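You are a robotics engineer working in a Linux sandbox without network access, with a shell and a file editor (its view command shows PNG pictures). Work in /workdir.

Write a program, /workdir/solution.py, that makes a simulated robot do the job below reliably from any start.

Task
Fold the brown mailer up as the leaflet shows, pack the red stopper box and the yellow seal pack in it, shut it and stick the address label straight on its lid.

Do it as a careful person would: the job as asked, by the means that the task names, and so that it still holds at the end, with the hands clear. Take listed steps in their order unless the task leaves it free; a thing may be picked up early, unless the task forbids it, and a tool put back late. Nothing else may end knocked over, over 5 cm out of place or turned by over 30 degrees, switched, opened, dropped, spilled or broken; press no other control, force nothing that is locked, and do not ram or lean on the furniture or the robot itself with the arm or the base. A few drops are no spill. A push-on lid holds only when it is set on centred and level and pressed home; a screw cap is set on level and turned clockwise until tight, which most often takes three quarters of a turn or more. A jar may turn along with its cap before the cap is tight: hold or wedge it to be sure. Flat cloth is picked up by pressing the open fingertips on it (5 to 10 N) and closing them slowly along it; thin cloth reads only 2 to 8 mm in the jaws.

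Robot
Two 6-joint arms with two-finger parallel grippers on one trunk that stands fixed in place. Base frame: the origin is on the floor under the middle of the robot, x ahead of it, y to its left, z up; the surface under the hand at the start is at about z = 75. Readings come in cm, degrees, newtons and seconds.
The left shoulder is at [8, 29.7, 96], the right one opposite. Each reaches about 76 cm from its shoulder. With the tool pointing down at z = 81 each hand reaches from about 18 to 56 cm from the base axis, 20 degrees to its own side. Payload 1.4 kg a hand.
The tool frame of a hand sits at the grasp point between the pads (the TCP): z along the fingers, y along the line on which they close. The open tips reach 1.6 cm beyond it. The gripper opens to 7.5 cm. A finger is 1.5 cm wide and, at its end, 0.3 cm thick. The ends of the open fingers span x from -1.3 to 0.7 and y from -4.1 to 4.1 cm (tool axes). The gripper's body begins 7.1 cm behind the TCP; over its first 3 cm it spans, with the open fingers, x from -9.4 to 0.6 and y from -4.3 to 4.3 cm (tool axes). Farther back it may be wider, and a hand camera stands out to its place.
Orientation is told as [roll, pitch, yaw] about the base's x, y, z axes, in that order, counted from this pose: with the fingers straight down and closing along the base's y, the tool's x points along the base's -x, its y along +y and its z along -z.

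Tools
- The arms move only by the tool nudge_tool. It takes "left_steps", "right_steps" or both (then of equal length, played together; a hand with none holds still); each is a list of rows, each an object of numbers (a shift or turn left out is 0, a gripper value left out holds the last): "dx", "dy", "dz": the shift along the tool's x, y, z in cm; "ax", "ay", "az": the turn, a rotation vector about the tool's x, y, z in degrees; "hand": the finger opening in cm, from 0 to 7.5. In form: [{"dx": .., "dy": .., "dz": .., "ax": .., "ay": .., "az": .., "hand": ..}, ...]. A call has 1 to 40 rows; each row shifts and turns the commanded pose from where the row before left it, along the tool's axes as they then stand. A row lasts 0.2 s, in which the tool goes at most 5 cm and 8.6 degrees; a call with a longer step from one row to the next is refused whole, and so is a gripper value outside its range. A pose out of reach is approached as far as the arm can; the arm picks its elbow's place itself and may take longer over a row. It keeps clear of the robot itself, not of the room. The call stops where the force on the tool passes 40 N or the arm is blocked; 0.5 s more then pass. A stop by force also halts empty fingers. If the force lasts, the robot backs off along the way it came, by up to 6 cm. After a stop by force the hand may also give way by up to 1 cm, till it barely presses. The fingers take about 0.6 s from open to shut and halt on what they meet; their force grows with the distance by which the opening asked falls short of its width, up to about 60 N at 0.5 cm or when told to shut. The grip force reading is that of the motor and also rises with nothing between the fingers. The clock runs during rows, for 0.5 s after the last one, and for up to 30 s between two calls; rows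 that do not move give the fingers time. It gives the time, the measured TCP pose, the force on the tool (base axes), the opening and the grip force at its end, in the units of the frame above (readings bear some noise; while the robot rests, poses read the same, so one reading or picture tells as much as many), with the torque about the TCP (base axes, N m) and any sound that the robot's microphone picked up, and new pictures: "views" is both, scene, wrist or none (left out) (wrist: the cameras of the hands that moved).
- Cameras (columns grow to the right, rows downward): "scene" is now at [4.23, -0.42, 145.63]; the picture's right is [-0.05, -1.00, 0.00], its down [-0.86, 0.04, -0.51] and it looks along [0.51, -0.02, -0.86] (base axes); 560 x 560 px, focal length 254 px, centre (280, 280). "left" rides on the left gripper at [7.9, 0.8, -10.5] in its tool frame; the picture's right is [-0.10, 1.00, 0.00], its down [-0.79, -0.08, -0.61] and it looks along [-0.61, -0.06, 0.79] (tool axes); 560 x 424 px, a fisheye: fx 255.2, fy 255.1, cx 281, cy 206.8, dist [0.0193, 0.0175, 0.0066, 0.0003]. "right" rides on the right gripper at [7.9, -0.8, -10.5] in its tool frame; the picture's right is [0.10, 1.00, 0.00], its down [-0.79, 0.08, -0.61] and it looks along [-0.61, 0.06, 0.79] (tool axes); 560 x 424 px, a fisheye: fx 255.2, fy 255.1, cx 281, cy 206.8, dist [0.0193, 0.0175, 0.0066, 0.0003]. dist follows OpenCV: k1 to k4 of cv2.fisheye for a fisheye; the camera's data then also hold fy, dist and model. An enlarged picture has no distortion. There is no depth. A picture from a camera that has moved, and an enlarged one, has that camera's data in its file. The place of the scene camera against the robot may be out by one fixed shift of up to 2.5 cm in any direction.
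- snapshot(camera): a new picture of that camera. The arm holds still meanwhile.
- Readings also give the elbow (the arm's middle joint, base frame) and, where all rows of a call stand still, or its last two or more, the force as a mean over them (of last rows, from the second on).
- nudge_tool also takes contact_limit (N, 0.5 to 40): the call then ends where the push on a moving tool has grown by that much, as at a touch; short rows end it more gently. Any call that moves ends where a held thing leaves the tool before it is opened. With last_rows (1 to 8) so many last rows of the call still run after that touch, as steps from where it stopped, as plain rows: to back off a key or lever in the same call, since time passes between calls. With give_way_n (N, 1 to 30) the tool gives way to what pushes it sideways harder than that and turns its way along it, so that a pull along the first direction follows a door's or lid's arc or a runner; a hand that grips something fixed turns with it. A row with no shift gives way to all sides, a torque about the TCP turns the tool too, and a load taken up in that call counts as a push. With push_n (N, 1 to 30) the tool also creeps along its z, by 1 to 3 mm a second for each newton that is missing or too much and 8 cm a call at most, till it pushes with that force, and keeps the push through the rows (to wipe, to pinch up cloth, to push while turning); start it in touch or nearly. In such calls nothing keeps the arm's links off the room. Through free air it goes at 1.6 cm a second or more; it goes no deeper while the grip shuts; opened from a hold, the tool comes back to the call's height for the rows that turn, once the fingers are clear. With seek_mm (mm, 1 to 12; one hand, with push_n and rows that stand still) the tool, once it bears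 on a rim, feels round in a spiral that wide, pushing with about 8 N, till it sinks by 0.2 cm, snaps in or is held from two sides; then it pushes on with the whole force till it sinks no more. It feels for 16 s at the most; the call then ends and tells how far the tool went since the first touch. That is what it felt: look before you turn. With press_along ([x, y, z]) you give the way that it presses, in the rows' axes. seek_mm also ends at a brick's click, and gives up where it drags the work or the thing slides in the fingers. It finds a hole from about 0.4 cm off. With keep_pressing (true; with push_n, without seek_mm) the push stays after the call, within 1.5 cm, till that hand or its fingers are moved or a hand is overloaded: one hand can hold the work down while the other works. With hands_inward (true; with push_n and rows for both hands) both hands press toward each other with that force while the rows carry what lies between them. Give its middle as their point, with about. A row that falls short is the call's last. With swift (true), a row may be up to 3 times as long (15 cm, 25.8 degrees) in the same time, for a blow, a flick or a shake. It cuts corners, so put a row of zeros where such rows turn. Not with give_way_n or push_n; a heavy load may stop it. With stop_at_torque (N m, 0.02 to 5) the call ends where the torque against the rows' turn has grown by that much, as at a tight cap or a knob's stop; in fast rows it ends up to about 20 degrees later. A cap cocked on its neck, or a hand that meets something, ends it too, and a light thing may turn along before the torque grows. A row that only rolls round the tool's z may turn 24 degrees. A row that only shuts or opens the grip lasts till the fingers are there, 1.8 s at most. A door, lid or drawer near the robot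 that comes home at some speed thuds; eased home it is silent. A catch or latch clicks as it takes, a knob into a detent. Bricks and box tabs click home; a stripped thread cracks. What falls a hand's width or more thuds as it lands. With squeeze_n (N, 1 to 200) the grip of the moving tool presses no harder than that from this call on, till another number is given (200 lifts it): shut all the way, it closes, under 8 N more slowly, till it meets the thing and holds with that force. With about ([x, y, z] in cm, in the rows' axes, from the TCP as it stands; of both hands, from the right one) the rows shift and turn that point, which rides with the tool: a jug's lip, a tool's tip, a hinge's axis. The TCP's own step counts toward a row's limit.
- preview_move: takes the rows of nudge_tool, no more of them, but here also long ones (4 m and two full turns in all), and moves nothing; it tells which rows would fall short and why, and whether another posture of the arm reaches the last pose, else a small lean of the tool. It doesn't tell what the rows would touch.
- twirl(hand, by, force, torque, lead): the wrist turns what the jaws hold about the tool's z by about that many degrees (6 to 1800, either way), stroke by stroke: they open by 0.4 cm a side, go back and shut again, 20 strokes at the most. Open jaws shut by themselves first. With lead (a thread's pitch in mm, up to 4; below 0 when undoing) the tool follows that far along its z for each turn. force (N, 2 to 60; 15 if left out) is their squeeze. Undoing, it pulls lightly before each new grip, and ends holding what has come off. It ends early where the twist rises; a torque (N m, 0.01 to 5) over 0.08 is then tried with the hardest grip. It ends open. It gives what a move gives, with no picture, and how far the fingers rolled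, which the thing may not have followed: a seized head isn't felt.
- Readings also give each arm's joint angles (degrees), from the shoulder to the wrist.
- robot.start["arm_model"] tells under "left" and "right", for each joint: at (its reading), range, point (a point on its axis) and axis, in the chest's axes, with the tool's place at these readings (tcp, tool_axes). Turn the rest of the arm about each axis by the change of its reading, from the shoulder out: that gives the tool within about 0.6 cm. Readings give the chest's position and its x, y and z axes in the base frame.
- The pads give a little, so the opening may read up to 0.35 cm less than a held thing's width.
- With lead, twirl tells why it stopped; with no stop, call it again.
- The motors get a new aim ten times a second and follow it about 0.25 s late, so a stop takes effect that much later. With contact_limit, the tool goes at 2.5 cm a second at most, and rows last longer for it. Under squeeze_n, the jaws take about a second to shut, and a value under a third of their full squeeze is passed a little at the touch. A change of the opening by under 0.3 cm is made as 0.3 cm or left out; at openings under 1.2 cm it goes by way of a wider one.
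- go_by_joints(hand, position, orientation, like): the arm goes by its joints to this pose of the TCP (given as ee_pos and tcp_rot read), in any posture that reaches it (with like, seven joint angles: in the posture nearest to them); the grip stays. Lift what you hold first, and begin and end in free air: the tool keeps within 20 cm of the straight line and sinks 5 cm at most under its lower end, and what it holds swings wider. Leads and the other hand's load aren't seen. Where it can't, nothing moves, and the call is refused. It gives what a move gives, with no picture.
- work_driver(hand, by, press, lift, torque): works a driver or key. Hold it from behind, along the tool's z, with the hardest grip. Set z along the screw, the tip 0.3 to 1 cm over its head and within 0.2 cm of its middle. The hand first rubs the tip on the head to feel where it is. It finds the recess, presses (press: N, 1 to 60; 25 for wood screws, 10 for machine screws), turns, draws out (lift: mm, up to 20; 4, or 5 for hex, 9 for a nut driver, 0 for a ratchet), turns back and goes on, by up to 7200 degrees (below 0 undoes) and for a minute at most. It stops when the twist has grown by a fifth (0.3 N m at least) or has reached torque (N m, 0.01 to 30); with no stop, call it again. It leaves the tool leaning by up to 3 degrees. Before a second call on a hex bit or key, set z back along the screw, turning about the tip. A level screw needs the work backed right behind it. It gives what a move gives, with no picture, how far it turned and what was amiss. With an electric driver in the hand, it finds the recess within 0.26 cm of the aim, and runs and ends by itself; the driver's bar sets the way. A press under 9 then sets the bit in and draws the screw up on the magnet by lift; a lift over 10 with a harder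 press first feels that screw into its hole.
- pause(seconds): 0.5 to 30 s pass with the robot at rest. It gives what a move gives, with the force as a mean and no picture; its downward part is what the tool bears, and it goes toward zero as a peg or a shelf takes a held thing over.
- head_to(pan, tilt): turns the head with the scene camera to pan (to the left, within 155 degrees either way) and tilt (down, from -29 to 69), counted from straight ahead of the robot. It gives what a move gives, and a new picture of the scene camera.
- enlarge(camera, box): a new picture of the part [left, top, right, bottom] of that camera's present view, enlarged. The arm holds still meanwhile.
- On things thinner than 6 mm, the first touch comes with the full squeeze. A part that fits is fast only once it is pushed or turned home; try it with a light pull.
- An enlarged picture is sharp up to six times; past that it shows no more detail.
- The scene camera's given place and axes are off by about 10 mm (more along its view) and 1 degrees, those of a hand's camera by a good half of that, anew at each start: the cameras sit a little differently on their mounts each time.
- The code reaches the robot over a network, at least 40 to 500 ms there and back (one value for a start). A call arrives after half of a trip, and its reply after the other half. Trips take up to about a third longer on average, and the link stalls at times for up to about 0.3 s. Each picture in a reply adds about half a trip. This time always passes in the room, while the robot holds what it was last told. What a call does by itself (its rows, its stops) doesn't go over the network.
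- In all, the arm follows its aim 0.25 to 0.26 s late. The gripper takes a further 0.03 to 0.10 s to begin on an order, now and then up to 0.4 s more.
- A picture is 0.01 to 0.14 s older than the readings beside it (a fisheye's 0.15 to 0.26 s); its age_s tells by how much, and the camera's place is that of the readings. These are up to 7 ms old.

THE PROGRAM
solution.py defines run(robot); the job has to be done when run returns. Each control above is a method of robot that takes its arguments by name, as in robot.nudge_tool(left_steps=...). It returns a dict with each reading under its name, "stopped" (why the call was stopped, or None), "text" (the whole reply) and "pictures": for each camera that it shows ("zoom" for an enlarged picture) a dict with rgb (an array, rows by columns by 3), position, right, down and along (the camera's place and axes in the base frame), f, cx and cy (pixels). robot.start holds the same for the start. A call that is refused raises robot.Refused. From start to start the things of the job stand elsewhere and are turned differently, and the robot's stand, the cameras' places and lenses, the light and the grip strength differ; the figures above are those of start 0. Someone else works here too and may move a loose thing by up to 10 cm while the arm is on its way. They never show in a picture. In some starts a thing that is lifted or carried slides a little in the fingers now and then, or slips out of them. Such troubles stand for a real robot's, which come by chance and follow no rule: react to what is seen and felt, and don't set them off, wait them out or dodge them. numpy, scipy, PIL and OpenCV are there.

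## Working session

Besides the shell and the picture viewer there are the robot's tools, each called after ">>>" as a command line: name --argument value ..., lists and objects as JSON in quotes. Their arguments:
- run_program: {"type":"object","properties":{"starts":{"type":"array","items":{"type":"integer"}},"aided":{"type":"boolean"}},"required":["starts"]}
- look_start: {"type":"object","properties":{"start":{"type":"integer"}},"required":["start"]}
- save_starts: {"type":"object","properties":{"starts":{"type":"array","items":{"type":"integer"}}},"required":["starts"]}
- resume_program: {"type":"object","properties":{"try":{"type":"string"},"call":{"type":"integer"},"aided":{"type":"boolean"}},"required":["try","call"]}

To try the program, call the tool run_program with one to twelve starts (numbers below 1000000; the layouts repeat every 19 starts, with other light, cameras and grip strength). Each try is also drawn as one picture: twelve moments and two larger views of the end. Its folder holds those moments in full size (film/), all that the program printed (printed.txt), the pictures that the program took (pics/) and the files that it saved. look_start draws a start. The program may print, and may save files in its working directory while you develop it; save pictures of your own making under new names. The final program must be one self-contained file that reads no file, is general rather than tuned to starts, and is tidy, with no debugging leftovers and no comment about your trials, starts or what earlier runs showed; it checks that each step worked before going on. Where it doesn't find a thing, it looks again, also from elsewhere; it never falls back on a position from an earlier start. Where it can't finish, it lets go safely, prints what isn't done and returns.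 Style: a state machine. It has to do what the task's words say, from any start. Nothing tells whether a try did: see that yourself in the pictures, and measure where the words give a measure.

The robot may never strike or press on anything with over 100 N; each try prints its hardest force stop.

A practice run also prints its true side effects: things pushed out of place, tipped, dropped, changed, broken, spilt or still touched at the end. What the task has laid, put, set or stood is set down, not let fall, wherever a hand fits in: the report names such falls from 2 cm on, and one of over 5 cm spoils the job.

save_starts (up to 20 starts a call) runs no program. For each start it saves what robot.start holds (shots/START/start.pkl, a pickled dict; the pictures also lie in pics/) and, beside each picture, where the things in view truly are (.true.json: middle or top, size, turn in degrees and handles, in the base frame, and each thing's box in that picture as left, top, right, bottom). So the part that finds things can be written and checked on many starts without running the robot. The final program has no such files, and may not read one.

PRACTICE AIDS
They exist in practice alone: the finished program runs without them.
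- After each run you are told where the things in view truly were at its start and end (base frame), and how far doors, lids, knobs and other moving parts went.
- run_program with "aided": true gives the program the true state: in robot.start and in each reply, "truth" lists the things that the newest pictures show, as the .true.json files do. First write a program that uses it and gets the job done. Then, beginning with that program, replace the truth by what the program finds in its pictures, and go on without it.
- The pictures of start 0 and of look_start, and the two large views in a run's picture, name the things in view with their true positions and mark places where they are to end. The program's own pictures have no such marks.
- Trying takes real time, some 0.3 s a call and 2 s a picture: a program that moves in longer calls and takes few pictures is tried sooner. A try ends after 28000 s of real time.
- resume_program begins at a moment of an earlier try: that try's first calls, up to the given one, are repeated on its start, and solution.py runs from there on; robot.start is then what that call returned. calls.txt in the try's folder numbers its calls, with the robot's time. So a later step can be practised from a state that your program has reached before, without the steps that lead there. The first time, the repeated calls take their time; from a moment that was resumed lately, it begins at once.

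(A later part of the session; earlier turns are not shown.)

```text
truly, at the start (base frame, cm): brown mailer middle [37.4, -9.9, 75.1], turned -82.0 degrees; red stopper box middle [47.5, 13.5, 76.4], turned 151.0 degrees; brown mailer inside top [37.8, -9.9, 75.3], turned -82.0 degrees; yellow seal pack middle [43.4, 25.2, 75.9], turned 5.0 degrees; address label middle [46.9, -43.0, 82.5], turned -115.0 degrees; brown mailer right outer wall middle [39.3, -23.2, 75.1], turned to 0.0 degrees (shut 90.0, open 0.0); brown mailer right wall top middle [39.9, -27.0, 75.1], turned to 0.0 degrees (shut 90.0, open 0.0); brown mailer right front ear middle [29.7, -23.4, 75.1], turned to -0.0 degrees (shut 90.0, open 0.0); brown mailer right inner wall middle [40.4, -30.8, 75.1], turned to 0.0 degrees (shut 90.0, open 0.0); brown mailer left front ear middle [26.2, 0.9, 75.1], turned to -0.0 degrees (shut 90.0, open 0.0); brown mailer right back ear middle [48.6, -20.7, 75.1], turned to 0.0 degrees (shut 90.0, open 0.0); brown mailer left wall top middle [35.0, 7.2, 75.1], turned to 0.0 degrees (shut 90.0, open 0.0); brown mailer front wall middle [27.9, -11.3, 75.1], turned to 0.0 degrees (shut 90.0, open 0.0); brown mailer left outer wall middle [35.6, 3.3, 75.1], turned to 0.0 degrees (shut 90.0, open 0.0); brown mailer left inner wall middle [34.5, 11.0, 75.1], turned to 0.0 degrees (shut 90.0, open 0.0); brown mailer back wall middle [47.1, -8.6, 75.1], turned to -0.0 degrees (shut 90.0, open 0.0)
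truly, at the end (base frame, cm): brown mailer middle [42.4, 8.0, 75.1], turned -82.0 degrees; red stopper box middle [42.6, 11.5, 76.7], turned -176.0 degrees; address label middle [43.8, 6.4, 82.2], turned -83.0 degrees; brown mailer left wall top middle [41.1, 17.5, 82.3], turned to 85.5 degrees (shut 90.0, open 0.0); brown mailer left front ear middle [37.7, 17.0, 78.6], turned to 89.5 degrees (shut 90.0, open 0.0); brown mailer left outer wall middle [41.1, 17.8, 78.7], turned to 89.6 degrees (shut 90.0, open 0.0); label feeder middle [50.6, -44.7, 78.7], turned -115.0 degrees; brown mailer left lid wing middle [41.3, 16.7, 79.4], turned to 89.2 degrees (shut 90.0, open 0.0); brown mailer left inner wall middle [41.2, 17.1, 78.8], turned to 93.9 degrees (shut 90.0, open 0.0); brown mailer front wall middle [36.2, 7.2, 78.7], turned to 89.3 degrees (shut 90.0, open 0.0); brown mailer tuck flap middle [36.5, 7.3, 78.6], turned to 88.5 degrees (shut 90.0, open 0.0); brown mailer lid middle [42.4, 8.0, 82.0], turned to 91.1 degrees (shut 90.0, open 0.0)
truly, parts that move: brown mailer right outer wall turns from 90 (shut) to 0 (open) degrees: 0 at the start, -0.2 to 90.3 on the way, 89.6 at the end; brown mailer right wall top turns from 90 (shut) to 0 (open) degrees: 0 at the start, 0 to 99.4 on the way, 84 at the end; brown mailer right front ear turns from 90 (shut) to 0 (open) degrees: -0 at the start, -77.1 to 159.2 on the way, 89.5 at the end; brown mailer right inner wall turns from 90 (shut) to 0 (open) degrees: 0 at the start, 0 to 109.9 on the way, 95.4 at the end; brown mailer left front ear turns from 90 (shut) to 0 (open) degrees: -0 at the start, -77.1 to 159.1 on the way, 89.5 at the end; brown mailer right back ear turns from 90 (shut) to 0 (open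) degrees: 0 at the start, 0 to 172 on the way, 89.6 at the end; brown mailer left wall top turns from 90 (shut) to 0 (open) degrees: 0 at the start, 0 to 99.5 on the way, 85.5 at the end; brown mailer front wall turns from 90 (shut) to 0 (open) degrees: 0 at the start, 0 to 161 on the way, 89.3 at the end
Done. The label lies 0 degrees off straight.

start 778: the program ran to its end; ended at 894 s after 407 calls; force stops 0; side effects: none; picture: runs/046_start778/film.png
truly, at the start (base frame, cm): brown mailer middle [41.5, -6.8, 75.1], turned -79.0 degrees; red stopper box middle [58.0, 17.6, 76.4], turned -168.0 degrees; brown mailer inside top [41.9, -6.8, 75.3], turned -79.0 degrees; yellow seal pack middle [47.1, 26.1, 75.9], turned -67.0 degrees; address label middle [41.7, -41.3, 82.5], turned -105.0 degrees; brown mailer front wall middle [32.0, -8.7, 75.1], turned to 0.0 degrees (shut 90.0, open 0.0); brown mailer right front ear middle [34.5, -20.7, 75.1], turned to -0.0 degrees (shut 90.0, open 0.0); brown mailer right outer wall middle [44.1, -20.0, 75.1], turned to 0.0 degrees (shut 90.0, open 0.0); brown mailer left front ear middle [29.7, 3.3, 75.1], turned to -0.0 degrees (shut 90.0, open 0.0); brown mailer right wall top middle [44.8, -23.8, 75.1], turned to 0.0 degrees (shut 90.0, open 0.0); brown mailer right inner wall middle [45.6, -27.6, 75.1], turned to 0.0 degrees (shut 90.0, open 0.0); brown mailer left outer wall middle [38.9, 6.3, 75.1], turned to 0.0 degrees (shut 90.0, open 0.0); brown mailer back wall middle [51.0, -5.0, 75.1], turned to -0.0 degrees (shut 90.0, open 0.0); brown mailer right back ear middle [53.2, -17.0, 75.1], turned to 0.0 degrees (shut 90.0, open 0.0); brown mailer left wall top middle [38.1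, 10.1, 75.1], turned to 0.0 degrees (shut 90.0, open 0.0); brown mailer left back ear middle [48.5, 7.0, 75.1], turned to 0.0 degrees (shut 90.0, open 0.0)
truly, at the end (base frame, cm): brown mailer middle [42.3, 5.0, 75.1], turned -88.0 degrees; red stopper box middle [42.6, 8.0, 76.7], turned -179.0 degrees; address label middle [43.2, 3.0, 82.2], turned -88.0 degrees; label feeder middle [45.6, -42.4, 78.7], turned -105.0 degrees; brown mailer left wall top middle [41.9, 14.5, 82.3], turned to 89.3 degrees (shut 90.0, open 0.0); brown mailer left outer wall middle [41.8, 14.9, 78.7], turned to 89.6 degrees (shut 90.0, open 0.0); brown mailer left inner wall middle [41.9, 14.2, 78.8], turned to 90.2 degrees (shut 90.0, open 0.0); brown mailer left lid wing middle [42.0, 13.8, 79.4], turned to 89.1 degrees (shut 90.0, open 0.0); red scrap tray middle [41.5, -67.0, 76.7], turned -90.0 degrees; brown mailer front wall middle [36.1, 4.8, 78.7], turned to 89.3 degrees (shut 90.0, open 0.0); brown mailer tuck flap middle [36.4, 4.8, 78.6], turned to 88.5 degrees (shut 90.0, open 0.0); brown mailer lid middle [42.3, 5.0, 82.0], turned to 91.2 degrees (shut 90.0, open 0.0); brown mailer right wall top middle [42.7, -4.5, 82.3], turned to 85.9 degrees (shut 90.0, open 0.0); brown mailer right front ear middle [39.3, -4.6, 78.6], turned to 89.5 degrees (shut 90.0, open 0.0)
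truly, parts that move: brown mailer front wall turns from 90 (shut) to 0 (open) degrees: 0 at the start, 0 to 160.4 on the way, 89.3 at the end; brown mailer right front ear turns from 90 (shut) to 0 (open) degrees: -0 at the start, -75.1 to 159.6 on the way, 89.5 at the end; brown mailer right outer wall turns from 90 (shut) to 0 (open) degrees: 0 at the start, -0.3 to 90.3 on the way, 89.6 at the end; brown mailer left front ear turns from 90 (shut) to 0 (open) degrees: -0 at the start, -75.1 to 156.5 on the way, 89.5 at the end; brown mailer right wall top turns from 90 (shut) to 0 (open) degrees: 0 at the start, 0 to 99.4 on the way, 85.9 at the end; brown mailer right inner wall turns from 90 (shut) to 0 (open) degrees: 0 at the start, 0 to 109.6 on the way, 93.6 at the end; brown mailer left outer wall turns from 90 (shut) to 0 (open) degrees: 0 at the start, -1 to 90.3 on the way, 89.6 at the end; brown mailer back wall turns from 90 (shut) to 0 (open) degrees: -0 at the start, -0.8 to 91.1 on the way, 91 at the end
Trouble in shut_lid: the right hand has no hold on the card
Done. The label lies 1 degrees off straight.

start 761: the program ran to its end; ended at 822 s after 373 calls; force stops 0; side effects: none; picture: runs/046_start761/film.png
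truly, at the start (base frame, cm): brown mailer middle [42.8, 10.3, 75.1], turned -58.0 degrees; red stopper box middle [39.3, 44.2, 76.4], turned 102.0 degrees; brown mailer inside top [43.1, 10.5, 75.3], turned -58.0 degrees; yellow seal pack middle [56.3, 44.5, 75.9], turned 173.0 degrees; address label middle [57.1, -29.1, 82.5], turned -114.0 degrees; brown mailer front wall middle [34.6, 5.2, 75.1], turned to 0.0 degrees (shut 90.0, open 0.0); brown mailer right front ear middle [41.2, -5.1, 75.1], turned to -0.0 degrees (shut 90.0, open 0.0); brown mailer left front ear middle [28.2, 15.6, 75.1], turned to -0.0 degrees (shut 90.0, open 0.0); brown mailer right outer wall middle [49.9, -1.0, 75.1], turned to 0.0 degrees (shut 90.0, open 0.0); brown mailer right wall top middle [52.0, -4.3, 75.1], turned to 0.0 degrees (shut 90.0, open 0.0); brown mailer left inner wall middle [31.6, 28.2, 75.1], turned to 0.0 degrees (shut 90.0, open 0.0); brown mailer left outer wall middle [35.7, 21.7, 75.1], turned to 0.0 degrees (shut 90.0, open 0.0); brown mailer right inner wall middle [54.0, -7.6, 75.1], turned to 0.0 degrees (shut 90.0, open 0.0); brown mailer left wall top middle [33.6, 25.0, 75.1], turned to 0.0 degrees (shut 90.0, open 0.0); brown mailer back wall middle [51.0, 15.5, 75.1], turned to -0.0 degrees (shut 90.0, open 0.0); brown mailer right back ear middle [57.4, 5.0, 75.1], turned to 0.0 degrees (shut 90.0, open 0.0)
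truly, at the end (base frame, cm): brown mailer middle [41.2, 7.6, 75.1], turned -88.0 degrees; red stopper box middle [41.3, 10.7, 76.7], turned 179.0 degrees; address label middle [41.9, 6.0, 82.2], turned -88.0 degrees; brown mailer left wall top middle [40.7, 17.1, 82.3], turned to 85.1 degrees (shut 90.0, open 0.0); brown mailer left outer wall middle [40.7, 17.4, 78.7], turned to 89.6 degrees (shut 90.0, open 0.0); brown mailer left inner wall middle [40.8, 16.7, 78.8], turned to 94.3 degrees (shut 90.0, open 0.0); brown mailer left lid wing middle [40.9, 16.3, 79.4], turned to 89.2 degrees (shut 90.0, open 0.0); red scrap tray middle [51.5, -52.0, 76.7], turned -90.0 degrees; brown mailer front wall middle [35.0, 7.3, 78.7], turned to 89.3 degrees (shut 90.0, open 0.0); brown mailer tuck flap middle [35.3, 7.3, 78.6], turned to 88.5 degrees (shut 90.0, open 0.0); brown mailer lid middle [41.2, 7.6, 82.0], turned to 91.2 degrees (shut 90.0, open 0.0)
truly, parts that move: brown mailer front wall turns from 90 (shut) to 0 (open) degrees: 0 at the start, 0 to 160.3 on the way, 89.3 at the end; brown mailer right front ear turns from 90 (shut) to 0 (open) degrees: -0 at the start, -74.7 to 159.2 on the way, 89.6 at the end; brown mailer left front ear turns from 90 (shut) to 0 (open) degrees: -0 at the start, -74.7 to 157.9 on the way, 89.5 at the end; brown mailer right outer wall turns from 90 (shut) to 0 (open) degrees: 0 at the start, -0.2 to 90.3 on the way, 89.7 at the end; brown mailer right wall top turns from 90 (shut) to 0 (open) degrees: 0 at the start, 0 to 99.4 on the way, 82.6 at the end; brown mailer left inner wall turns from 90 (shut) to 0 (open) degrees: 0 at the start, 0 to 109.1 on the way, 94.3 at the end; brown mailer left outer wall turns from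 90 (shut) to 0 (open) degrees: 0 at the start, -0.7 to 90.3 on the way, 89.6 at the end; brown mailer right inner wall turns from 90 (shut) to 0 (open) degrees: 0 at the start, 0 to 107.1 on the way, 96.8 at the end
Trouble in pack: the red stopper box has been moved
Done. The label lies 0 degrees off straight.

start 762: the program ran to its end; ended at 930 s after 432 calls; force stops 0; side effects: none; picture: runs/046_start762/film.png
truly, at the start (base frame, cm): brown mailer middle [41.4, 2.8, 75.1], turned -109.0 degrees; red stopper box middle [23.8, 29.3, 76.4], turned -47.0 degrees; brown mailer inside top [41.8, 2.7, 75.3], turned -109.0 degrees; yellow seal pack middle [39.1, 32.8, 75.9], turned -15.0 degrees; address label middle [33.7, -35.4, 82.5], turned -60.0 degrees; brown mailer left front ear middle [36.3, 17.5, 75.1], turned to -0.0 degrees (shut 90.0, open 0.0); brown mailer right front ear middle [28.5, -5.7, 75.1], turned to -0.0 degrees (shut 90.0, open 0.0); brown mailer left outer wall middle [45.7, 15.5, 75.1], turned to 0.0 degrees (shut 90.0, open 0.0); brown mailer left wall top middle [47.0, 19.2, 75.1], turned to 0.0 degrees (shut 90.0, open 0.0); brown mailer front wall middle [32.3, 5.9, 75.1], turned to 0.0 degrees (shut 90.0, open 0.0); brown mailer left inner wall middle [48.2, 22.8, 75.1], turned to 0.0 degrees (shut 90.0, open 0.0); brown mailer right outer wall middle [37.2, -9.9, 75.1], turned to 0.0 degrees (shut 90.0, open 0.0); brown mailer right wall top middle [35.9, -13.6, 75.1], turned to 0.0 degrees (shut 90.0, open 0.0); brown mailer right inner wall middle [34.7, -17.2, 75.1], turned to 0.0 degrees (shut 90.0, open 0.0); brown mailer left back ear middle [54.4, 11.4, 75.1], turned to 0.0 degrees (shut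 90.0, open 0.0); brown mailer right back ear middle [46.6, -11.9, 75.1], turned to 0.0 degrees (shut 90.0, open 0.0)
truly, at the end (base frame, cm): brown mailer middle [43.8, 5.5, 75.1], turned -86.0 degrees; red stopper box middle [43.6, 8.8, 76.7], turned 4.0 degrees; address label middle [44.9, 3.6, 82.2], turned -86.0 degrees; label feeder middle [36.8, -33.9, 78.7], turned -60.0 degrees; brown mailer left wall top middle [43.0, 15.0, 82.3], turned to 87.4 degrees (shut 90.0, open 0.0); red scrap tray middle [41.5, -62.0, 76.7], turned -90.0 degrees; brown mailer left outer wall middle [43.0, 15.3, 78.7], turned to 89.6 degrees (shut 90.0, open 0.0); brown mailer left inner wall middle [43.1, 14.6, 78.8], turned to 92.3 degrees (shut 90.0, open 0.0); brown mailer front wall middle [37.6, 5.0, 78.7], turned to 89.3 degrees (shut 90.0, open 0.0); brown mailer tuck flap middle [37.9, 5.1, 78.6], turned to 88.5 degrees (shut 90.0, open 0.0); brown mailer lid middle [43.8, 5.5, 82.0], turned to 91.2 degrees (shut 90.0, open 0.0)
truly, parts that move: brown mailer left front ear turns from 90 (shut) to 0 (open) degrees: -0 at the start, -76.8 to 157.7 on the way, 89.5 at the end; brown mailer right front ear turns from 90 (shut) to 0 (open) degrees: -0 at the start, -76.8 to 158.8 on the way, 89.5 at the end; brown mailer left outer wall turns from 90 (shut) to 0 (open) degrees: 0 at the start, -0.7 to 90.3 on the way, 89.6 at the end; brown mailer left wall top turns from 90 (shut) to 0 (open) degrees: 0 at the start, 0 to 99.4 on the way, 87.4 at the end; brown mailer front wall turns from 90 (shut) to 0 (open) degrees: 0 at the start, 0 to 160.9 on the way, 89.3 at the end; brown mailer left inner wall turns from 90 (shut) to 0 (open) degrees: 0 at the start, 0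 to 108.9 on the way, 92.3 at the end; brown mailer right outer wall turns from 90 (shut) to 0 (open) degrees: 0 at the start, -0.2 to 90.3 on the way, 89.6 at the end; brown mailer right wall top turns from 90 (shut) to 0 (open) degrees: 0 at the start, 0 to 99.3 on the way, 84.7 at the end
Done. The label lies 1 degrees off straight.

start 767: the program ran to its end; ended at 874 s after 397 calls; force stops 0; side effects: none; picture: runs/046_start767/film.png
truly, at the start (base frame, cm): brown mailer middle [35.5, -0.3, 75.1], turned -110.0 degrees; red stopper box middle [31.4, 26.4, 76.4], turned -50.0 degrees; brown mailer inside top [35.8, -0.4, 75.3], turned -110.0 degrees; yellow seal pack middle [64.3, 23.7, 75.9], turned 73.0 degrees; address label middle [50.8, -41.9, 82.5], turned -82.0 degrees; brown mailer right outer wall middle [30.9, -12.9, 75.1], turned to 0.0 degrees (shut 90.0, open 0.0); brown mailer right wall top middle [29.6, -16.6, 75.1], turned to 0.0 degrees (shut 90.0, open 0.0); brown mailer right front ear middle [22.3, -8.6, 75.1], turned to -0.0 degrees (shut 90.0, open 0.0); brown mailer right back ear middle [40.3, -15.1, 75.1], turned to 0.0 degrees (shut 90.0, open 0.0); brown mailer right inner wall middle [28.3, -20.2, 75.1], turned to 0.0 degrees (shut 90.0, open 0.0); brown mailer front wall middle [26.4, 3.0, 75.1], turned to 0.0 degrees (shut 90.0, open 0.0); brown mailer back wall middle [44.6, -3.6, 75.1], turned to -0.0 degrees (shut 90.0, open 0.0); brown mailer left front ear middle [30.6, 14.5, 75.1], turned to -0.0 degrees (shut 90.0, open 0.0); brown mailer left outer wall middle [40.0, 12.3, 75.1], turned to 0.0 degrees (shut 90.0, open 0.0); brown mailer left wall top middle [41.3, 15.9, 75.1], turned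 to 0.0 degrees (shut 90.0, open 0.0); brown mailer right lid wing middle [49.7, -17.6, 75.1], turned to 0.0 degrees (shut 90.0, open 0.0)
truly, at the end (base frame, cm): brown mailer middle [41.9, 7.4, 75.1], turned -81.0 degrees; red stopper box middle [41.8, 10.6, 76.7], turned 7.0 degrees; address label middle [43.2, 5.5, 82.2], turned -81.0 degrees; brown mailer left wall top middle [40.3, 16.8, 82.3], turned to 82.6 degrees (shut 90.0, open 0.0); brown mailer left front ear middle [36.9, 16.3, 78.6], turned to 89.6 degrees (shut 90.0, open 0.0); brown mailer left outer wall middle [40.2, 17.2, 78.7], turned to 89.7 degrees (shut 90.0, open 0.0); brown mailer left inner wall middle [40.3, 16.5, 78.8], turned to 96.8 degrees (shut 90.0, open 0.0); brown mailer left lid wing middle [40.5, 16.1, 79.4], turned to 89.2 degrees (shut 90.0, open 0.0); label feeder middle [54.8, -41.4, 78.7], turned -82.0 degrees; red scrap tray middle [41.5, -67.0, 76.7], turned -90.0 degrees; brown mailer front wall middle [35.7, 6.4, 78.7], turned to 89.3 degrees (shut 90.0, open 0.0); brown mailer lid middle [41.9, 7.4, 82.0], turned to 91.1 degrees (shut 90.0, open 0.0); brown mailer tuck flap middle [36.0, 6.5, 78.6], turned to 88.5 degrees (shut 90.0, open 0.0)
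truly, parts that move: brown mailer right outer wall turns from 90 (shut) to 0 (open) degrees: 0 at the start, -0.3 to 90.3 on the way, 89.7 at the end; brown mailer right wall top turns from 90 (shut) to 0 (open) degrees: 0 at the start, 0 to 99.5 on the way, 82.5 at the end; brown mailer right front ear turns from 90 (shut) to 0 (open) degrees: -0 at the start, -75.6 to 158.6 on the way, 89.6 at the end; brown mailer right back ear turns from 90 (shut) to 0 (open) degrees: 0 at the start, 0 to 172 on the way, 89.6 at the end; brown mailer right inner wall turns from 90 (shut) to 0 (open) degrees: 0 at the start, 0 to 110.1 on the way, 96.8 at the end; brown mailer front wall turns from 90 (shut) to 0 (open) degrees: 0 at the start, 0 to 160.6 on the way, 89.3 at the end; brown mailer back wall turns from 90 (shut) to 0 (open) degrees: -0 at the start, -0.9 to 91.1 on the way, 91.1 at the end; brown mailer left front ear turns from 90 (shut) to 0 (open) degrees: -0 at the start, -75.6 to 159.5 on the way, 89.6 at the end
Trouble in shut_lid: the right hand has no hold on the card
Done. The label lies 0 degrees off straight.

start 769: the program ran to its end; ended at 620 s after 273 calls; force stops 0; side effects: none; picture: runs/046_start769/film.png
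truly, at the start (base frame, cm): brown mailer middle [35.9, -0.1, 75.1], turned -85.0 degrees; red stopper box middle [49.5, 30.2, 76.4], turned 166.0 degrees; brown mailer inside top [36.3, 0.0, 75.3], turned -85.0 degrees; yellow seal pack middle [71.4, 25.8, 75.9], turned 138.0 degrees; address label middle [40.9, -39.5, 82.5], turned -91.0 degrees; brown mailer right front ear middle [27.5, -13.2, 75.1], turned to -0.0 degrees (shut 90.0, open 0.0); brown mailer front wall middle [26.2, -1.0, 75.1], turned to 0.0 degrees (shut 90.0, open 0.0); brown mailer right outer wall middle [37.1, -13.4, 75.1], turned to 0.0 degrees (shut 90.0, open 0.0); brown mailer right wall top middle [37.5, -17.3, 75.1], turned to 0.0 degrees (shut 90.0, open 0.0); brown mailer right inner wall middle [37.8, -21.1, 75.1], turned to 0.0 degrees (shut 90.0, open 0.0); brown mailer left front ear middle [25.2, 11.3, 75.1], turned to -0.0 degrees (shut 90.0, open 0.0); brown mailer right back ear middle [46.5, -11.4, 75.1], turned to 0.0 degrees (shut 90.0, open 0.0); brown mailer back wall middle [45.5, 0.8, 75.1], turned to -0.0 degrees (shut 90.0, open 0.0); brown mailer left outer wall middle [34.6, 13.3, 75.1], turned to 0.0 degrees (shut 90.0, open 0.0); brown mailer left wall top middle [34.3, 17.1, 75.1], turned to 0.0 degrees (shut 90.0, open 0.0); brown mailer left back ear middle [44.3, 13.0, 75.1], turned to 0.0 degrees (shut 90.0, open 0.0)
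truly, at the end (base frame, cm): brown mailer middle [44.1, 7.0, 75.1], turned -90.0 degrees; red stopper box middle [56.8, 27.5, 76.4], turned 176.0 degrees; brown mailer inside top [44.5, 7.0, 75.3], turned -90.0 degrees; yellow seal pack middle [64.3, 17.3, 75.9], turned 146.0 degrees; address label middle [40.9, -39.5, 82.5], turned -91.0 degrees; label feeder middle [45.0, -39.6, 78.7], turned -91.0 degrees; brown mailer left wall top middle [44.1, 16.5, 82.3], turned to 85.3 degrees (shut 90.0, open 0.0); brown mailer left lid wing middle [50.5, 18.3, 88.3], turned to 1.0 degrees (shut 90.0, open 0.0); brown mailer left outer wall middle [44.1, 16.8, 78.7], turned to 89.6 degrees (shut 90.0, open 0.0); brown mailer left inner wall middle [44.1, 16.1, 78.8], turned to 94.1 degrees (shut 90.0, open 0.0); brown mailer front wall middle [37.9, 7.0, 78.7], turned to 88.9 degrees (shut 90.0, open 0.0); brown mailer tuck flap middle [50.6, 7.0, 97.4], turned to 0.9 degrees (shut 90.0, open 0.0); brown mailer lid middle [50.5, 7.0, 88.2], turned to 0.1 degrees (shut 90.0, open 0.0)
truly, parts that move: brown mailer right front ear turns from 90 (shut) to 0 (open) degrees: -0 at the start, -76.3 to 158.4 on the way, 89.5 at the end; brown mailer front wall turns from 90 (shut) to 0 (open) degrees: 0 at the start, 0 to 160.8 on the way, 88.9 at the end; brown mailer right outer wall turns from 90 (shut) to 0 (open) degrees: 0 at the start, -0.2 to 90.3 on the way, 89.6 at the end; brown mailer right wall top turns from 90 (shut) to 0 (open) degrees: 0 at the start, 0 to 99.4 on the way, 85.6 at the end; brown mailer right inner wall turns from 90 (shut) to 0 (open) degrees: 0 at the start, 0 to 110 on the way, 93.8 at the end; brown mailer left front ear turns from 90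 (shut) to 0 (open) degrees: -0 at the start, -76.3 to 158.5 on the way, 89.5 at the end; brown mailer right back ear turns from 90 (shut) to 0 (open) degrees: 0 at the start, 0 to 172 on the way, 89.5 at the end; brown mailer back wall turns from 90 (shut) to 0 (open) degrees: -0 at the start, -1.3 to 89.7 on the way, 88.9 at the end
Trouble in fold_back_ears: the red stopper box has been moved
Trouble in pack: the yellow seal pack slipped out of the fingers
Trouble in pack: did not find the yellow seal pack
Trouble in pack: did not find the yellow seal pack

start 771: the program ran to its end; ended at 799 s after 396 calls; force stops 0; side effects: none; picture: runs/046_start771/film.png
truly, at the start (base frame, cm): brown mailer middle [33.3, 12.1, 75.1], turned -96.0 degrees; red stopper box middle [69.1, 27.1, 76.4], turned -125.0 degrees; brown mailer inside top [33.7, 12.1, 75.3], turned -96.0 degrees; yellow seal pack middle [51.8, 33.5, 75.9], turned 13.0 degrees; address label middle [38.4, -38.3, 82.5], turned -67.0 degrees; brown mailer right wall top middle [31.6, -5.1, 75.1], turned to 0.0 degrees (shut 90.0, open 0.0); brown mailer right outer wall middle [32.0, -1.2, 75.1], turned to 0.0 degrees (shut 90.0, open 0.0); brown mailer left outer wall middle [34.7, 25.4, 75.1], turned to 0.0 degrees (shut 90.0, open 0.0); brown mailer right front ear middle [22.5, 0.9, 75.1], turned to -0.0 degrees (shut 90.0, open 0.0); brown mailer left wall top middle [35.1, 29.3, 75.1], turned to 0.0 degrees (shut 90.0, open 0.0); brown mailer left front ear middle [25.1, 25.3, 75.1], turned to -0.0 degrees (shut 90.0, open 0.0); brown mailer right inner wall middle [31.2, -8.9, 75.1], turned to 0.0 degrees (shut 90.0, open 0.0); brown mailer left inner wall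 middle [35.5, 33.1, 75.1], turned to 0.0 degrees (shut 90.0, open 0.0); brown mailer left back ear middle [44.1, 23.3, 75.1], turned to 0.0 degrees (shut 90.0, open 0.0); brown mailer right back ear middle [41.6, -1.1, 75.1], turned to 0.0 degrees (shut 90.0, open 0.0); brown mailer front wall middle [23.7, 13.1, 75.1], turned to 0.0 degrees (shut 90.0, open 0.0)
truly, at the end (base frame, cm): brown mailer middle [41.2, 7.3, 75.1], turned -87.0 degrees; red stopper box middle [40.9, 10.3, 76.7], turned -177.0 degrees; address label middle [42.0, 5.5, 82.2], turned -85.0 degrees; label feeder middle [42.1, -36.7, 78.7], turned -67.0 degrees; brown mailer left wall top middle [40.7, 16.8, 82.3], turned to 83.1 degrees (shut 90.0, open 0.0); brown mailer left outer wall middle [40.7, 17.1, 78.7], turned to 89.7 degrees (shut 90.0, open 0.0); brown mailer left inner wall middle [40.8, 16.4, 78.8], turned to 96.3 degrees (shut 90.0, open 0.0); brown mailer left lid wing middle [40.9, 16.0, 79.4], turned to 89.2 degrees (shut 90.0, open 0.0); brown mailer front wall middle [35.0, 7.0, 78.7], turned to 89.3 degrees (shut 90.0, open 0.0); brown mailer tuck flap middle [35.3, 7.0, 78.6], turned to 88.5 degrees (shut 90.0, open 0.0); red scrap tray middle [51.5, -57.0, 76.7], turned -90.0 degrees; brown mailer lid middle [41.3, 7.3, 82.0], turned to 91.2 degrees (shut 90.0, open 0.0)
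truly, parts that move: brown mailer right wall top turns from 90 (shut) to 0 (open) degrees: 0 at the start, 0 to 99.4 on the way, 88 at the end; brown mailer right outer wall turns from 90 (shut) to 0 (open) degrees: 0 at the start, -0.3 to 90.3 on the way, 89.6 at the end; brown mailer left outer wall turns from 90 (shut) to 0 (open) degrees: 0 at the start, -0.8 to 90.3 on the way, 89.7 at the end; brown mailer right front ear turns from 90 (shut) to 0 (open) degrees: -0 at the start, -76.7 to 158.7 on the way, 89.5 at the end; brown mailer left wall top turns from 90 (shut) to 0 (open) degrees: 0 at the start, 0 to 99.5 on the way, 83.1 at the end; brown mailer left front ear turns from 90 (shut) to 0 (open) degrees: -0 at the start, -76.7 to 158.4 on the way, 89.6 at the end; brown mailer right inner wall turns from 90 (shut) to 0 (open) degrees: 0 at the start, 0 to 109.3 on the way, 91.4 at the end; brown mailer left inner wall turns from 90 (shut) to 0 (open) degrees: 0 at the start, 0 to 109.6 on the way, 96.3 at the end
Done. The label lies 2 degrees off straight.

start 775: the program ran to its end; ended at 953 s after 386 calls; force stops 0; side effects: none; picture: runs/046_start775/film.png
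truly, at the start (base frame, cm): brown mailer middle [39.4, 16.7, 75.1], turned -61.0 degrees; red stopper box middle [24.4, 46.2, 76.4], turned 148.0 degrees; brown mailer inside top [39.7, 16.9, 75.3], turned -61.0 degrees; yellow seal pack middle [50.8, 46.7, 75.9], turned -82.0 degrees; address label middle [36.4, -29.4, 82.5], turned -95.0 degrees; brown mailer right front ear middle [37.0, 1.3, 75.1], turned to -0.0 degrees (shut 90.0, open 0.0); brown mailer front wall middle [30.9, 11.9, 75.1], turned to 0.0 degrees (shut 90.0, open 0.0); brown mailer left wall top middle [30.9, 31.7, 75.1], turned to 0.0 degrees (shut 90.0, open 0.0); brown mailer left inner wall middle [29.0, 35.0, 75.1], turned to 0.0 degrees (shut 90.0, open 0.0); brown mailer left outer wall middle [32.8, 28.3, 75.1], turned to 0.0 degrees (shut 90.0, open 0.0); brown mailer left front ear middle [25.0, 22.6, 75.1], turned to -0.0 degrees (shut 90.0, open 0.0); brown mailer right outer wall middle [45.9, 5.0, 75.1], turned to 0.0 degrees (shut 90.0, open 0.0); brown mailer right wall top middle [47.8, 1.6, 75.1], turned to 0.0 degrees (shut 90.0, open 0.0); brown mailer right inner wall middle [49.7, -1.7, 75.1], turned to 0.0 degrees (shut 90.0, open 0.0); brown mailer left back ear middle [41.7, 32.0, 75.1], turned to 0.0 degrees (shut 90.0, open 0.0); brown mailer back wall middle [47.8, 21.4, 75.1], turned to -0.0 degrees (shut 90.0, open 0.0)
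truly, at the end (base frame, cm): brown mailer middle [41.0, 7.0, 75.1], turned -84.0 degrees; red stopper box middle [40.6, 10.2, 76.7], turned 11.0 degrees; address label middle [42.1, 5.4, 82.2], turned -85.0 degrees; label feeder middle [40.5, -29.8, 78.7], turned -95.0 degrees; red scrap tray middle [41.5, -52.0, 76.7], turned -90.0 degrees; brown mailer left wall top middle [40.0, 16.4, 82.3], turned to 85.6 degrees (shut 90.0, open 0.0); brown mailer left outer wall middle [40.0, 16.8, 78.7], turned to 89.6 degrees (shut 90.0, open 0.0); brown mailer left inner wall middle [40.1, 16.1, 78.8], turned to 93.8 degrees (shut 90.0, open 0.0); brown mailer front wall middle [34.8, 6.3, 78.7], turned to 89.3 degrees (shut 90.0, open 0.0); brown mailer tuck flap middle [35.1, 6.4, 78.6], turned to 88.5 degrees (shut 90.0, open 0.0); brown mailer lid middle [41.0, 7.0, 82.0], turned to 91.2 degrees (shut 90.0, open 0.0)
truly, parts that move: brown mailer right front ear turns from 90 (shut) to 0 (open) degrees: -0 at the start, -75.5 to 157.7 on the way, 89.5 at the end; brown mailer front wall turns from 90 (shut) to 0 (open) degrees: 0 at the start, 0 to 160.6 on the way, 89.3 at the end; brown mailer left wall top turns from 90 (shut) to 0 (open) degrees: 0 at the start, 0 to 99.5 on the way, 85.6 at the end; brown mailer left inner wall turns from 90 (shut) to 0 (open) degrees: 0 at the start, 0 to 109.2 on the way, 93.8 at the end; brown mailer left outer wall turns from 90 (shut) to 0 (open) degrees: 0 at the start, -0.6 to 90.3 on the way, 89.6 at the end; brown mailer left front ear turns from 90 (shut) to 0 (open) degrees: -0 at the start, -75.5 to 157.1 on the way, 89.5 at the end; brown mailer right outer wall turns from 90 (shut) to 0 (open) degrees: 0 at the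 start, -0.5 to 90.3 on the way, 89.6 at the end; brown mailer right wall top turns from 90 (shut) to 0 (open) degrees: 0 at the start, 0 to 99.4 on the way, 89.1 at the end
Done. The label lies 1 degrees off straight.

start 777: the program ran to its end; ended at 943 s after 403 calls; force stops 0; side effects: none; picture: runs/046_start777/film.png
truly, at the start (base frame, cm): brown mailer middle [41.4, -2.8, 75.1], turned -81.0 degrees; red stopper box middle [53.2, 23.1, 76.4], turned -175.0 degrees; brown mailer inside top [41.8, -2.7, 75.3], turned -81.0 degrees; yellow seal pack middle [75.7, 12.2, 75.9], turned -44.0 degrees; address label middle [59.4, -33.2, 82.5], turned -107.0 degrees; brown mailer right front ear middle [33.9, -16.4, 75.1], turned to -0.0 degrees (shut 90.0, open 0.0); brown mailer front wall middle [31.9, -4.3, 75.1], turned to 0.0 degrees (shut 90.0, open 0.0); brown mailer left front ear middle [30.1, 7.9, 75.1], turned to -0.0 degrees (shut 90.0, open 0.0); brown mailer right outer wall middle [43.5, -16.0, 75.1], turned to 0.0 degrees (shut 90.0, open 0.0); brown mailer right wall top middle [44.1, -19.8, 75.1], turned to 0.0 degrees (shut 90.0, open 0.0); brown mailer left outer wall middle [39.4, 10.5, 75.1], turned to 0.0 degrees (shut 90.0, open 0.0); brown mailer right inner wall middle [44.7, -23.6, 75.1], turned to 0.0 degrees (shut 90.0, open 0.0); brown mailer left wall top middle [38.8, 14.3, 75.1], turned to 0.0 degrees (shut 90.0, open 0.0); brown mailer left inner wall middle [38.2, 18.1, 75.1], turned to 0.0 degrees (shut 90.0, open 0.0); brown mailer right back ear middle [52.8, -13.4, 75.1], turned to 0.0 degrees (shut 90.0, open 0.0); brown mailer back wall middle [51.0, -1.3, 75.1], turned to -0.0 degrees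 (shut 90.0, open 0.0)
truly, at the end (base frame, cm): brown mailer middle [42.6, 7.7, 75.1], turned -89.0 degrees; red stopper box middle [43.0, 11.0, 76.7], turned 179.0 degrees; address label middle [43.5, 6.0, 82.2], turned -88.0 degrees; brown mailer left wall top middle [42.4, 17.2, 82.3], turned to 85.4 degrees (shut 90.0, open 0.0); brown mailer left outer wall middle [42.3, 17.6, 78.7], turned to 89.6 degrees (shut 90.0, open 0.0); brown mailer left lid wing middle [42.5, 16.4, 79.4], turned to 89.2 degrees (shut 90.0, open 0.0); brown mailer left inner wall middle [42.4, 16.8, 78.8], turned to 94.0 degrees (shut 90.0, open 0.0); brown mailer front wall middle [36.4, 7.5, 78.7], turned to 89.3 degrees (shut 90.0, open 0.0); brown mailer tuck flap middle [36.7, 7.6, 78.6], turned to 88.5 degrees (shut 90.0, open 0.0); brown mailer lid middle [42.6, 7.7, 82.0], turned to 91.2 degrees (shut 90.0, open 0.0)
truly, parts that move: brown mailer right front ear turns from 90 (shut) to 0 (open) degrees: -0 at the start, -76.8 to 158.8 on the way, 89.5 at the end; brown mailer front wall turns from 90 (shut) to 0 (open) degrees: 0 at the start, 0 to 160.9 on the way, 89.3 at the end; brown mailer left front ear turns from 90 (shut) to 0 (open) degrees: -0 at the start, -76.8 to 159.5 on the way, 89.5 at the end; brown mailer right outer wall turns from 90 (shut) to 0 (open) degrees: 0 at the start, -0.2 to 90.3 on the way, 89.6 at the end; brown mailer right wall top turns from 90 (shut) to 0 (open) degrees: 0 at the start, 0 to 99.5 on the way, 89.2 at the end; brown mailer left outer wall turns from 90 (shut) to 0 (open) degrees: 0 at the start, -0.8 to 90.3 on the way, 89.6 at the end; brown mailer right inner wall turns from 90 (shut) to 0 (open) degrees: 0 at the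 start, 0 to 109.7 on the way, 90.3 at the end; brown mailer left wall top turns from 90 (shut) to 0 (open) degrees: 0 at the start, 0 to 99.5 on the way, 85.4 at the end
Done. The label lies 0 degrees off straight.
```

```bash
cd /workdir/runs; awk '/== pack 1/{f=1} f' 046_start769/log.txt | cut -c1-170 | head -70
```

```text
243 == pack 1 t 556.40
244   look 0.75 [44.0,6.8,-0.0]
245 item yellow seal pack [71.2,25.6,-42.5] 1.80 0.90
245 seat yellow seal pack [21.9,32.4,13.7,23.9]
245 aside yellow seal pack ('left', Grasp(lean=52, back=0, askew=0, roll=0, end=0)) [71.2,25.6,-42.5] [64.0,15.5,-34.0]
246    . l t566 tip [71.0,26.2,80.9] F [-6.3,0.1,0.9] o 7.49
247    . l t567 tip [71.2,25.7,80.6] F [-0.6,0.6,0.0] o 7.49
248 wrist yellow seal pack [71.4,25.4,-42.5] 1.80 0.88
248 below yellow seal pack [71.2,25.6,-42.5] [0.3,-0.0,0.0]
249    . l t569 tip [71.3,25.6,76.2] F [-3.2,-1.1,0.9] o 7.49
250    . l t572 tip [71.4,25.5,76.1] F [7.0,0.4,0.8] o 5.04
251    . l t574 tip [70.9,25.8,80.8] F [-1.1,0.2,-0.9] o 5.04
251 route left 4 0
252   !! stopped stopped in row 13 (left hand): the held thing left the tool; the commanded pose is now the measured one
252    . l t579 tip [63.9,15.8,81.9] F [1.9,-0.8,-1.3] o 1.30
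253    . l t580 tip [64.2,15.7,82.0] F [-1.9,0.3,0.3] o 0.00
253    . r t580 tip [22.1,-39.5,98.5] F [-0.5,-1.6,-0.8] o 0.00
253 TROUBLE the yellow seal pack slipped out of the fingers 
254    . l t581 tip [64.4,15.9,82.2] F [-1.3,0.2,-0.1] o 0.00
255    . l t584 tip [61.3,18.1,89.1] F [1.6,1.0,-1.6] o 0.00
256    . l t588 tip [22.3,39.9,98.2] F [1.2,0.1,1.7] o 0.00
257 anchored left [-0.0,-0.1,-0.2]
257 == pack 2 t 589.10
258 anchored right [-0.1,-0.0,-0.0]
259   T yellow [64.3,17.3,75.9] 146.0 0
259   look 0.76 [44.0,6.8,-0.0]
260 item yellow seal pack [65.3,28.6,-72.8] 1.80 -0.07
265 TROUBLE did not find the yellow seal pack 
265 == pack 3 t 604.00
266   look 0.76 [44.0,6.8,0.0]
267 item yellow seal pack [64.8,29.4,-65.3] 1.80 -0.06
269 item yellow seal pack [44.1,-43.4,-0.9] 1.80 0.33
273 TROUBLE did not find the yellow seal pack 
```

View /workdir/runs/046_start769/film.png

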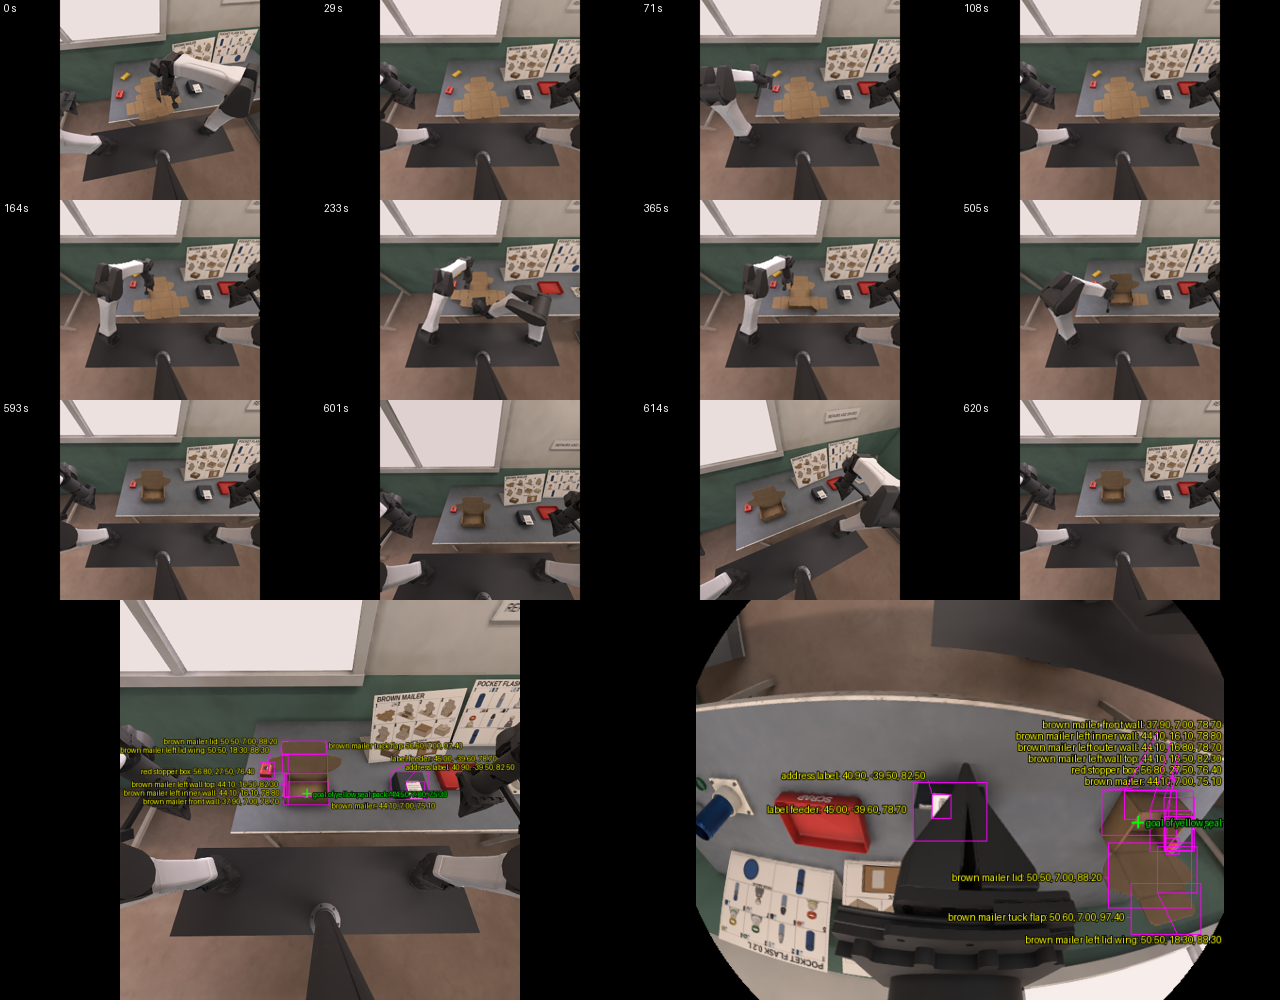

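```bash
cd /workdir/runs; for r in 778 767; do echo "#### $r"; awk '/== shut_lid 1/{f=1} f' 046_start$r/log.txt | awk '{print} /== shut_lid 2/{c=1} c&&/look/{exit}' | cut -c1-170 | tail -32; done
```

```text
#### 778
321   look 0.78 [44.8,5.2,-2.4] lid 50
321 route left 4 0
322    . l t679 tip [45.6,6.4,88.3] F [5.2,-0.9,1.0] o 0.00
323    . l t680 tip [45.5,6.5,87.6] F [2.1,0.5,2.1] o 0.00
324    . r t682 tip [41.9,-3.1,83.6] F [-1.0,-1.1,0.7] o 0.20
325    . r t683 tip [41.8,-3.3,83.3] F [-0.9,0.2,-1.3] o 1.50
326    . r t685 tip [36.6,-2.8,84.8] F [0.9,0.8,-1.4] o 1.50
327    . r t686 tip [39.4,-7.7,87.8] F [0.7,1.6,-1.0] o 1.50
328    . l t688 tip [44.3,6.6,85.6] F [2.1,-0.9,2.6] o 0.00
328 lid short -0.71 4
329    . l t691 tip [47.4,6.3,90.2] F [-5.7,1.0,-0.3] o 0.00
330   T M [44.6,5.3,75.1] -1.0 0; red st [44.9,8.3,76.7] 177.0 0; yellow [44.6,1.8,76.2] -2.0 0; lid 44; tuck -1; Rwing 88; bwall 91
330   look 0.78 [44.5,5.1,-1.5] lid 44
330 route left 4 0
331    . l t695 tip [53.3,4.5,86.0] F [-4.8,1.0,1.2] o 0.00
332    . l t696 tip [53.5,4.3,81.1] F [-3.1,0.2,1.1] o 0.00
333    . l t699 tip [51.6,4.8,79.1] F [1.1,1.1,2.4] o 0.00
334   T M [44.3,5.4,75.1] -1.0 0; red st [44.7,8.3,76.7] 178.0 0; yellow [44.4,1.9,76.2] -1.0 0
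334   look 0.74 [44.3,5.1,-1.1] lid 36
334 route right 4 0
335    . r t706 tip [41.3,2.4,94.9] F [-0.8,-0.3,0.3] o 4.01
336    . r t707 tip [41.3,2.4,94.8] F [0.1,0.2,-0.4] o 0.00
336 TROUBLE the right hand has no hold on the card 
337    . r t708 tip [41.3,2.4,94.8] F [0.3,-0.4,0.5] o 0.00
338    . l t709 tip [51.6,5.0,79.0] F [-0.6,-0.1,1.1] o 0.00
339    . r t712 tip [38.5,1.2,102.0] F [1.1,-1.7,-2.3] o 0.00
340    . l t715 tip [51.4,8.5,86.1] F [1.0,-0.5,0.1] o 0.00
341    . r t720 tip [22.1,-39.8,98.6] F [2.1,-1.1,-0.4] o 0.00
342    . l t724 tip [21.7,40.7,98.7] F [1.7,-0.1,1.1] o 0.00
342 == shut_lid 2 t 724.40
343   T M [44.2,5.4,75.1] -1.0 0; red st [44.5,8.4,76.7] 178.0 0; yellow [44.3,1.9,76.2] -1.0 0; tuck 0; fwall 90
343   look 0.79 [44.2,5.2,-0.7] lid 43 tuck flap 1 left lid wing 91 right lid wing 88
#### 767
311   look 0.76 [43.7,7.3,3.9] lid 47
311 route left 4 0
312    . l t666 tip [44.9,9.7,88.8] F [2.8,0.0,0.4] o 0.00
313    . l t667 tip [44.2,9.7,87.7] F [-0.2,-0.2,1.6] o 0.00
314    . r t668 tip [42.1,-1.1,83.6] F [-1.7,-0.7,1.8] o 0.21
315    . r t669 tip [42.0,-1.2,83.4] F [-1.7,0.0,-0.3] o 1.51
316    . r t671 tip [36.9,-1.4,84.9] F [0.7,1.0,-1.1] o 1.51
317    . r t673 tip [40.4,-6.1,88.3] F [0.7,1.5,0.8] o 1.51
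318    . l t675 tip [43.2,9.8,85.6] F [2.1,-1.5,4.1] o 0.00
318 lid short -0.63 4
319    . l t678 tip [46.2,9.5,90.2] F [-5.2,0.3,0.2] o 0.00
320   T M [43.4,7.5,75.1] 6.0 0; red st [43.4,10.6,76.7] 4.0 0; yellow [44.3,4.3,76.2] 8.0 0; lid 43; tuck -1; Rwing 88; bwall 91
320   look 0.77 [43.3,7.3,5.9] lid 43
320 route left 4 0
321    . l t681 tip [52.0,8.7,85.1] F [-3.6,0.6,0.1] o 0.00
322    . l t682 tip [52.3,8.6,80.5] F [-2.0,-0.4,1.2] o 0.00
323    . l t685 tip [50.4,8.9,78.8] F [0.9,-0.1,2.7] o 0.00
324   T M [43.0,7.5,75.1] 7.0 0; red st [43.0,10.6,76.7] 5.0 0; yellow [44.0,4.3,76.2] 9.0 0
324   look 0.74 [43.0,7.3,6.7] lid 36
324 route right 4 0
325    . r t692 tip [40.6,3.9,94.9] F [-1.6,-0.1,0.5] o 4.01
326    . r t693 tip [40.6,4.0,94.9] F [-1.1,-0.1,0.7] o 0.00
326 TROUBLE the right hand has no hold on the card 
327    . r t694 tip [40.8,3.9,95.2] F [-1.1,-0.8,-0.9] o 0.00
328    . l t695 tip [50.5,8.9,78.6] F [4.3,-0.3,0.2] o 0.00
329    . r t698 tip [38.6,2.2,102.8] F [0.3,-1.2,-1.0] o 0.00
330    . l t700 tip [49.5,12.1,85.8] F [0.3,-0.2,-0.9] o 0.00
331    . r t706 tip [22.7,-39.8,98.6] F [1.5,-0.9,0.5] o 0.00
332    . l t710 tip [22.3,39.1,98.9] F [0.6,-0.4,0.3] o 0.00
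332 == shut_lid 2 t 709.80
333   T M [42.8,7.5,75.1] 8.0 0; red st [42.7,10.7,76.7] 6.0 0; yellow [43.8,4.3,76.2] 10.0 0; tuck 1; lid 42; fwall 90
333   look 0.76 [42.8,7.3,7.4] lid 44 tuck flap -2 left lid wing 91 right lid wing 83
```

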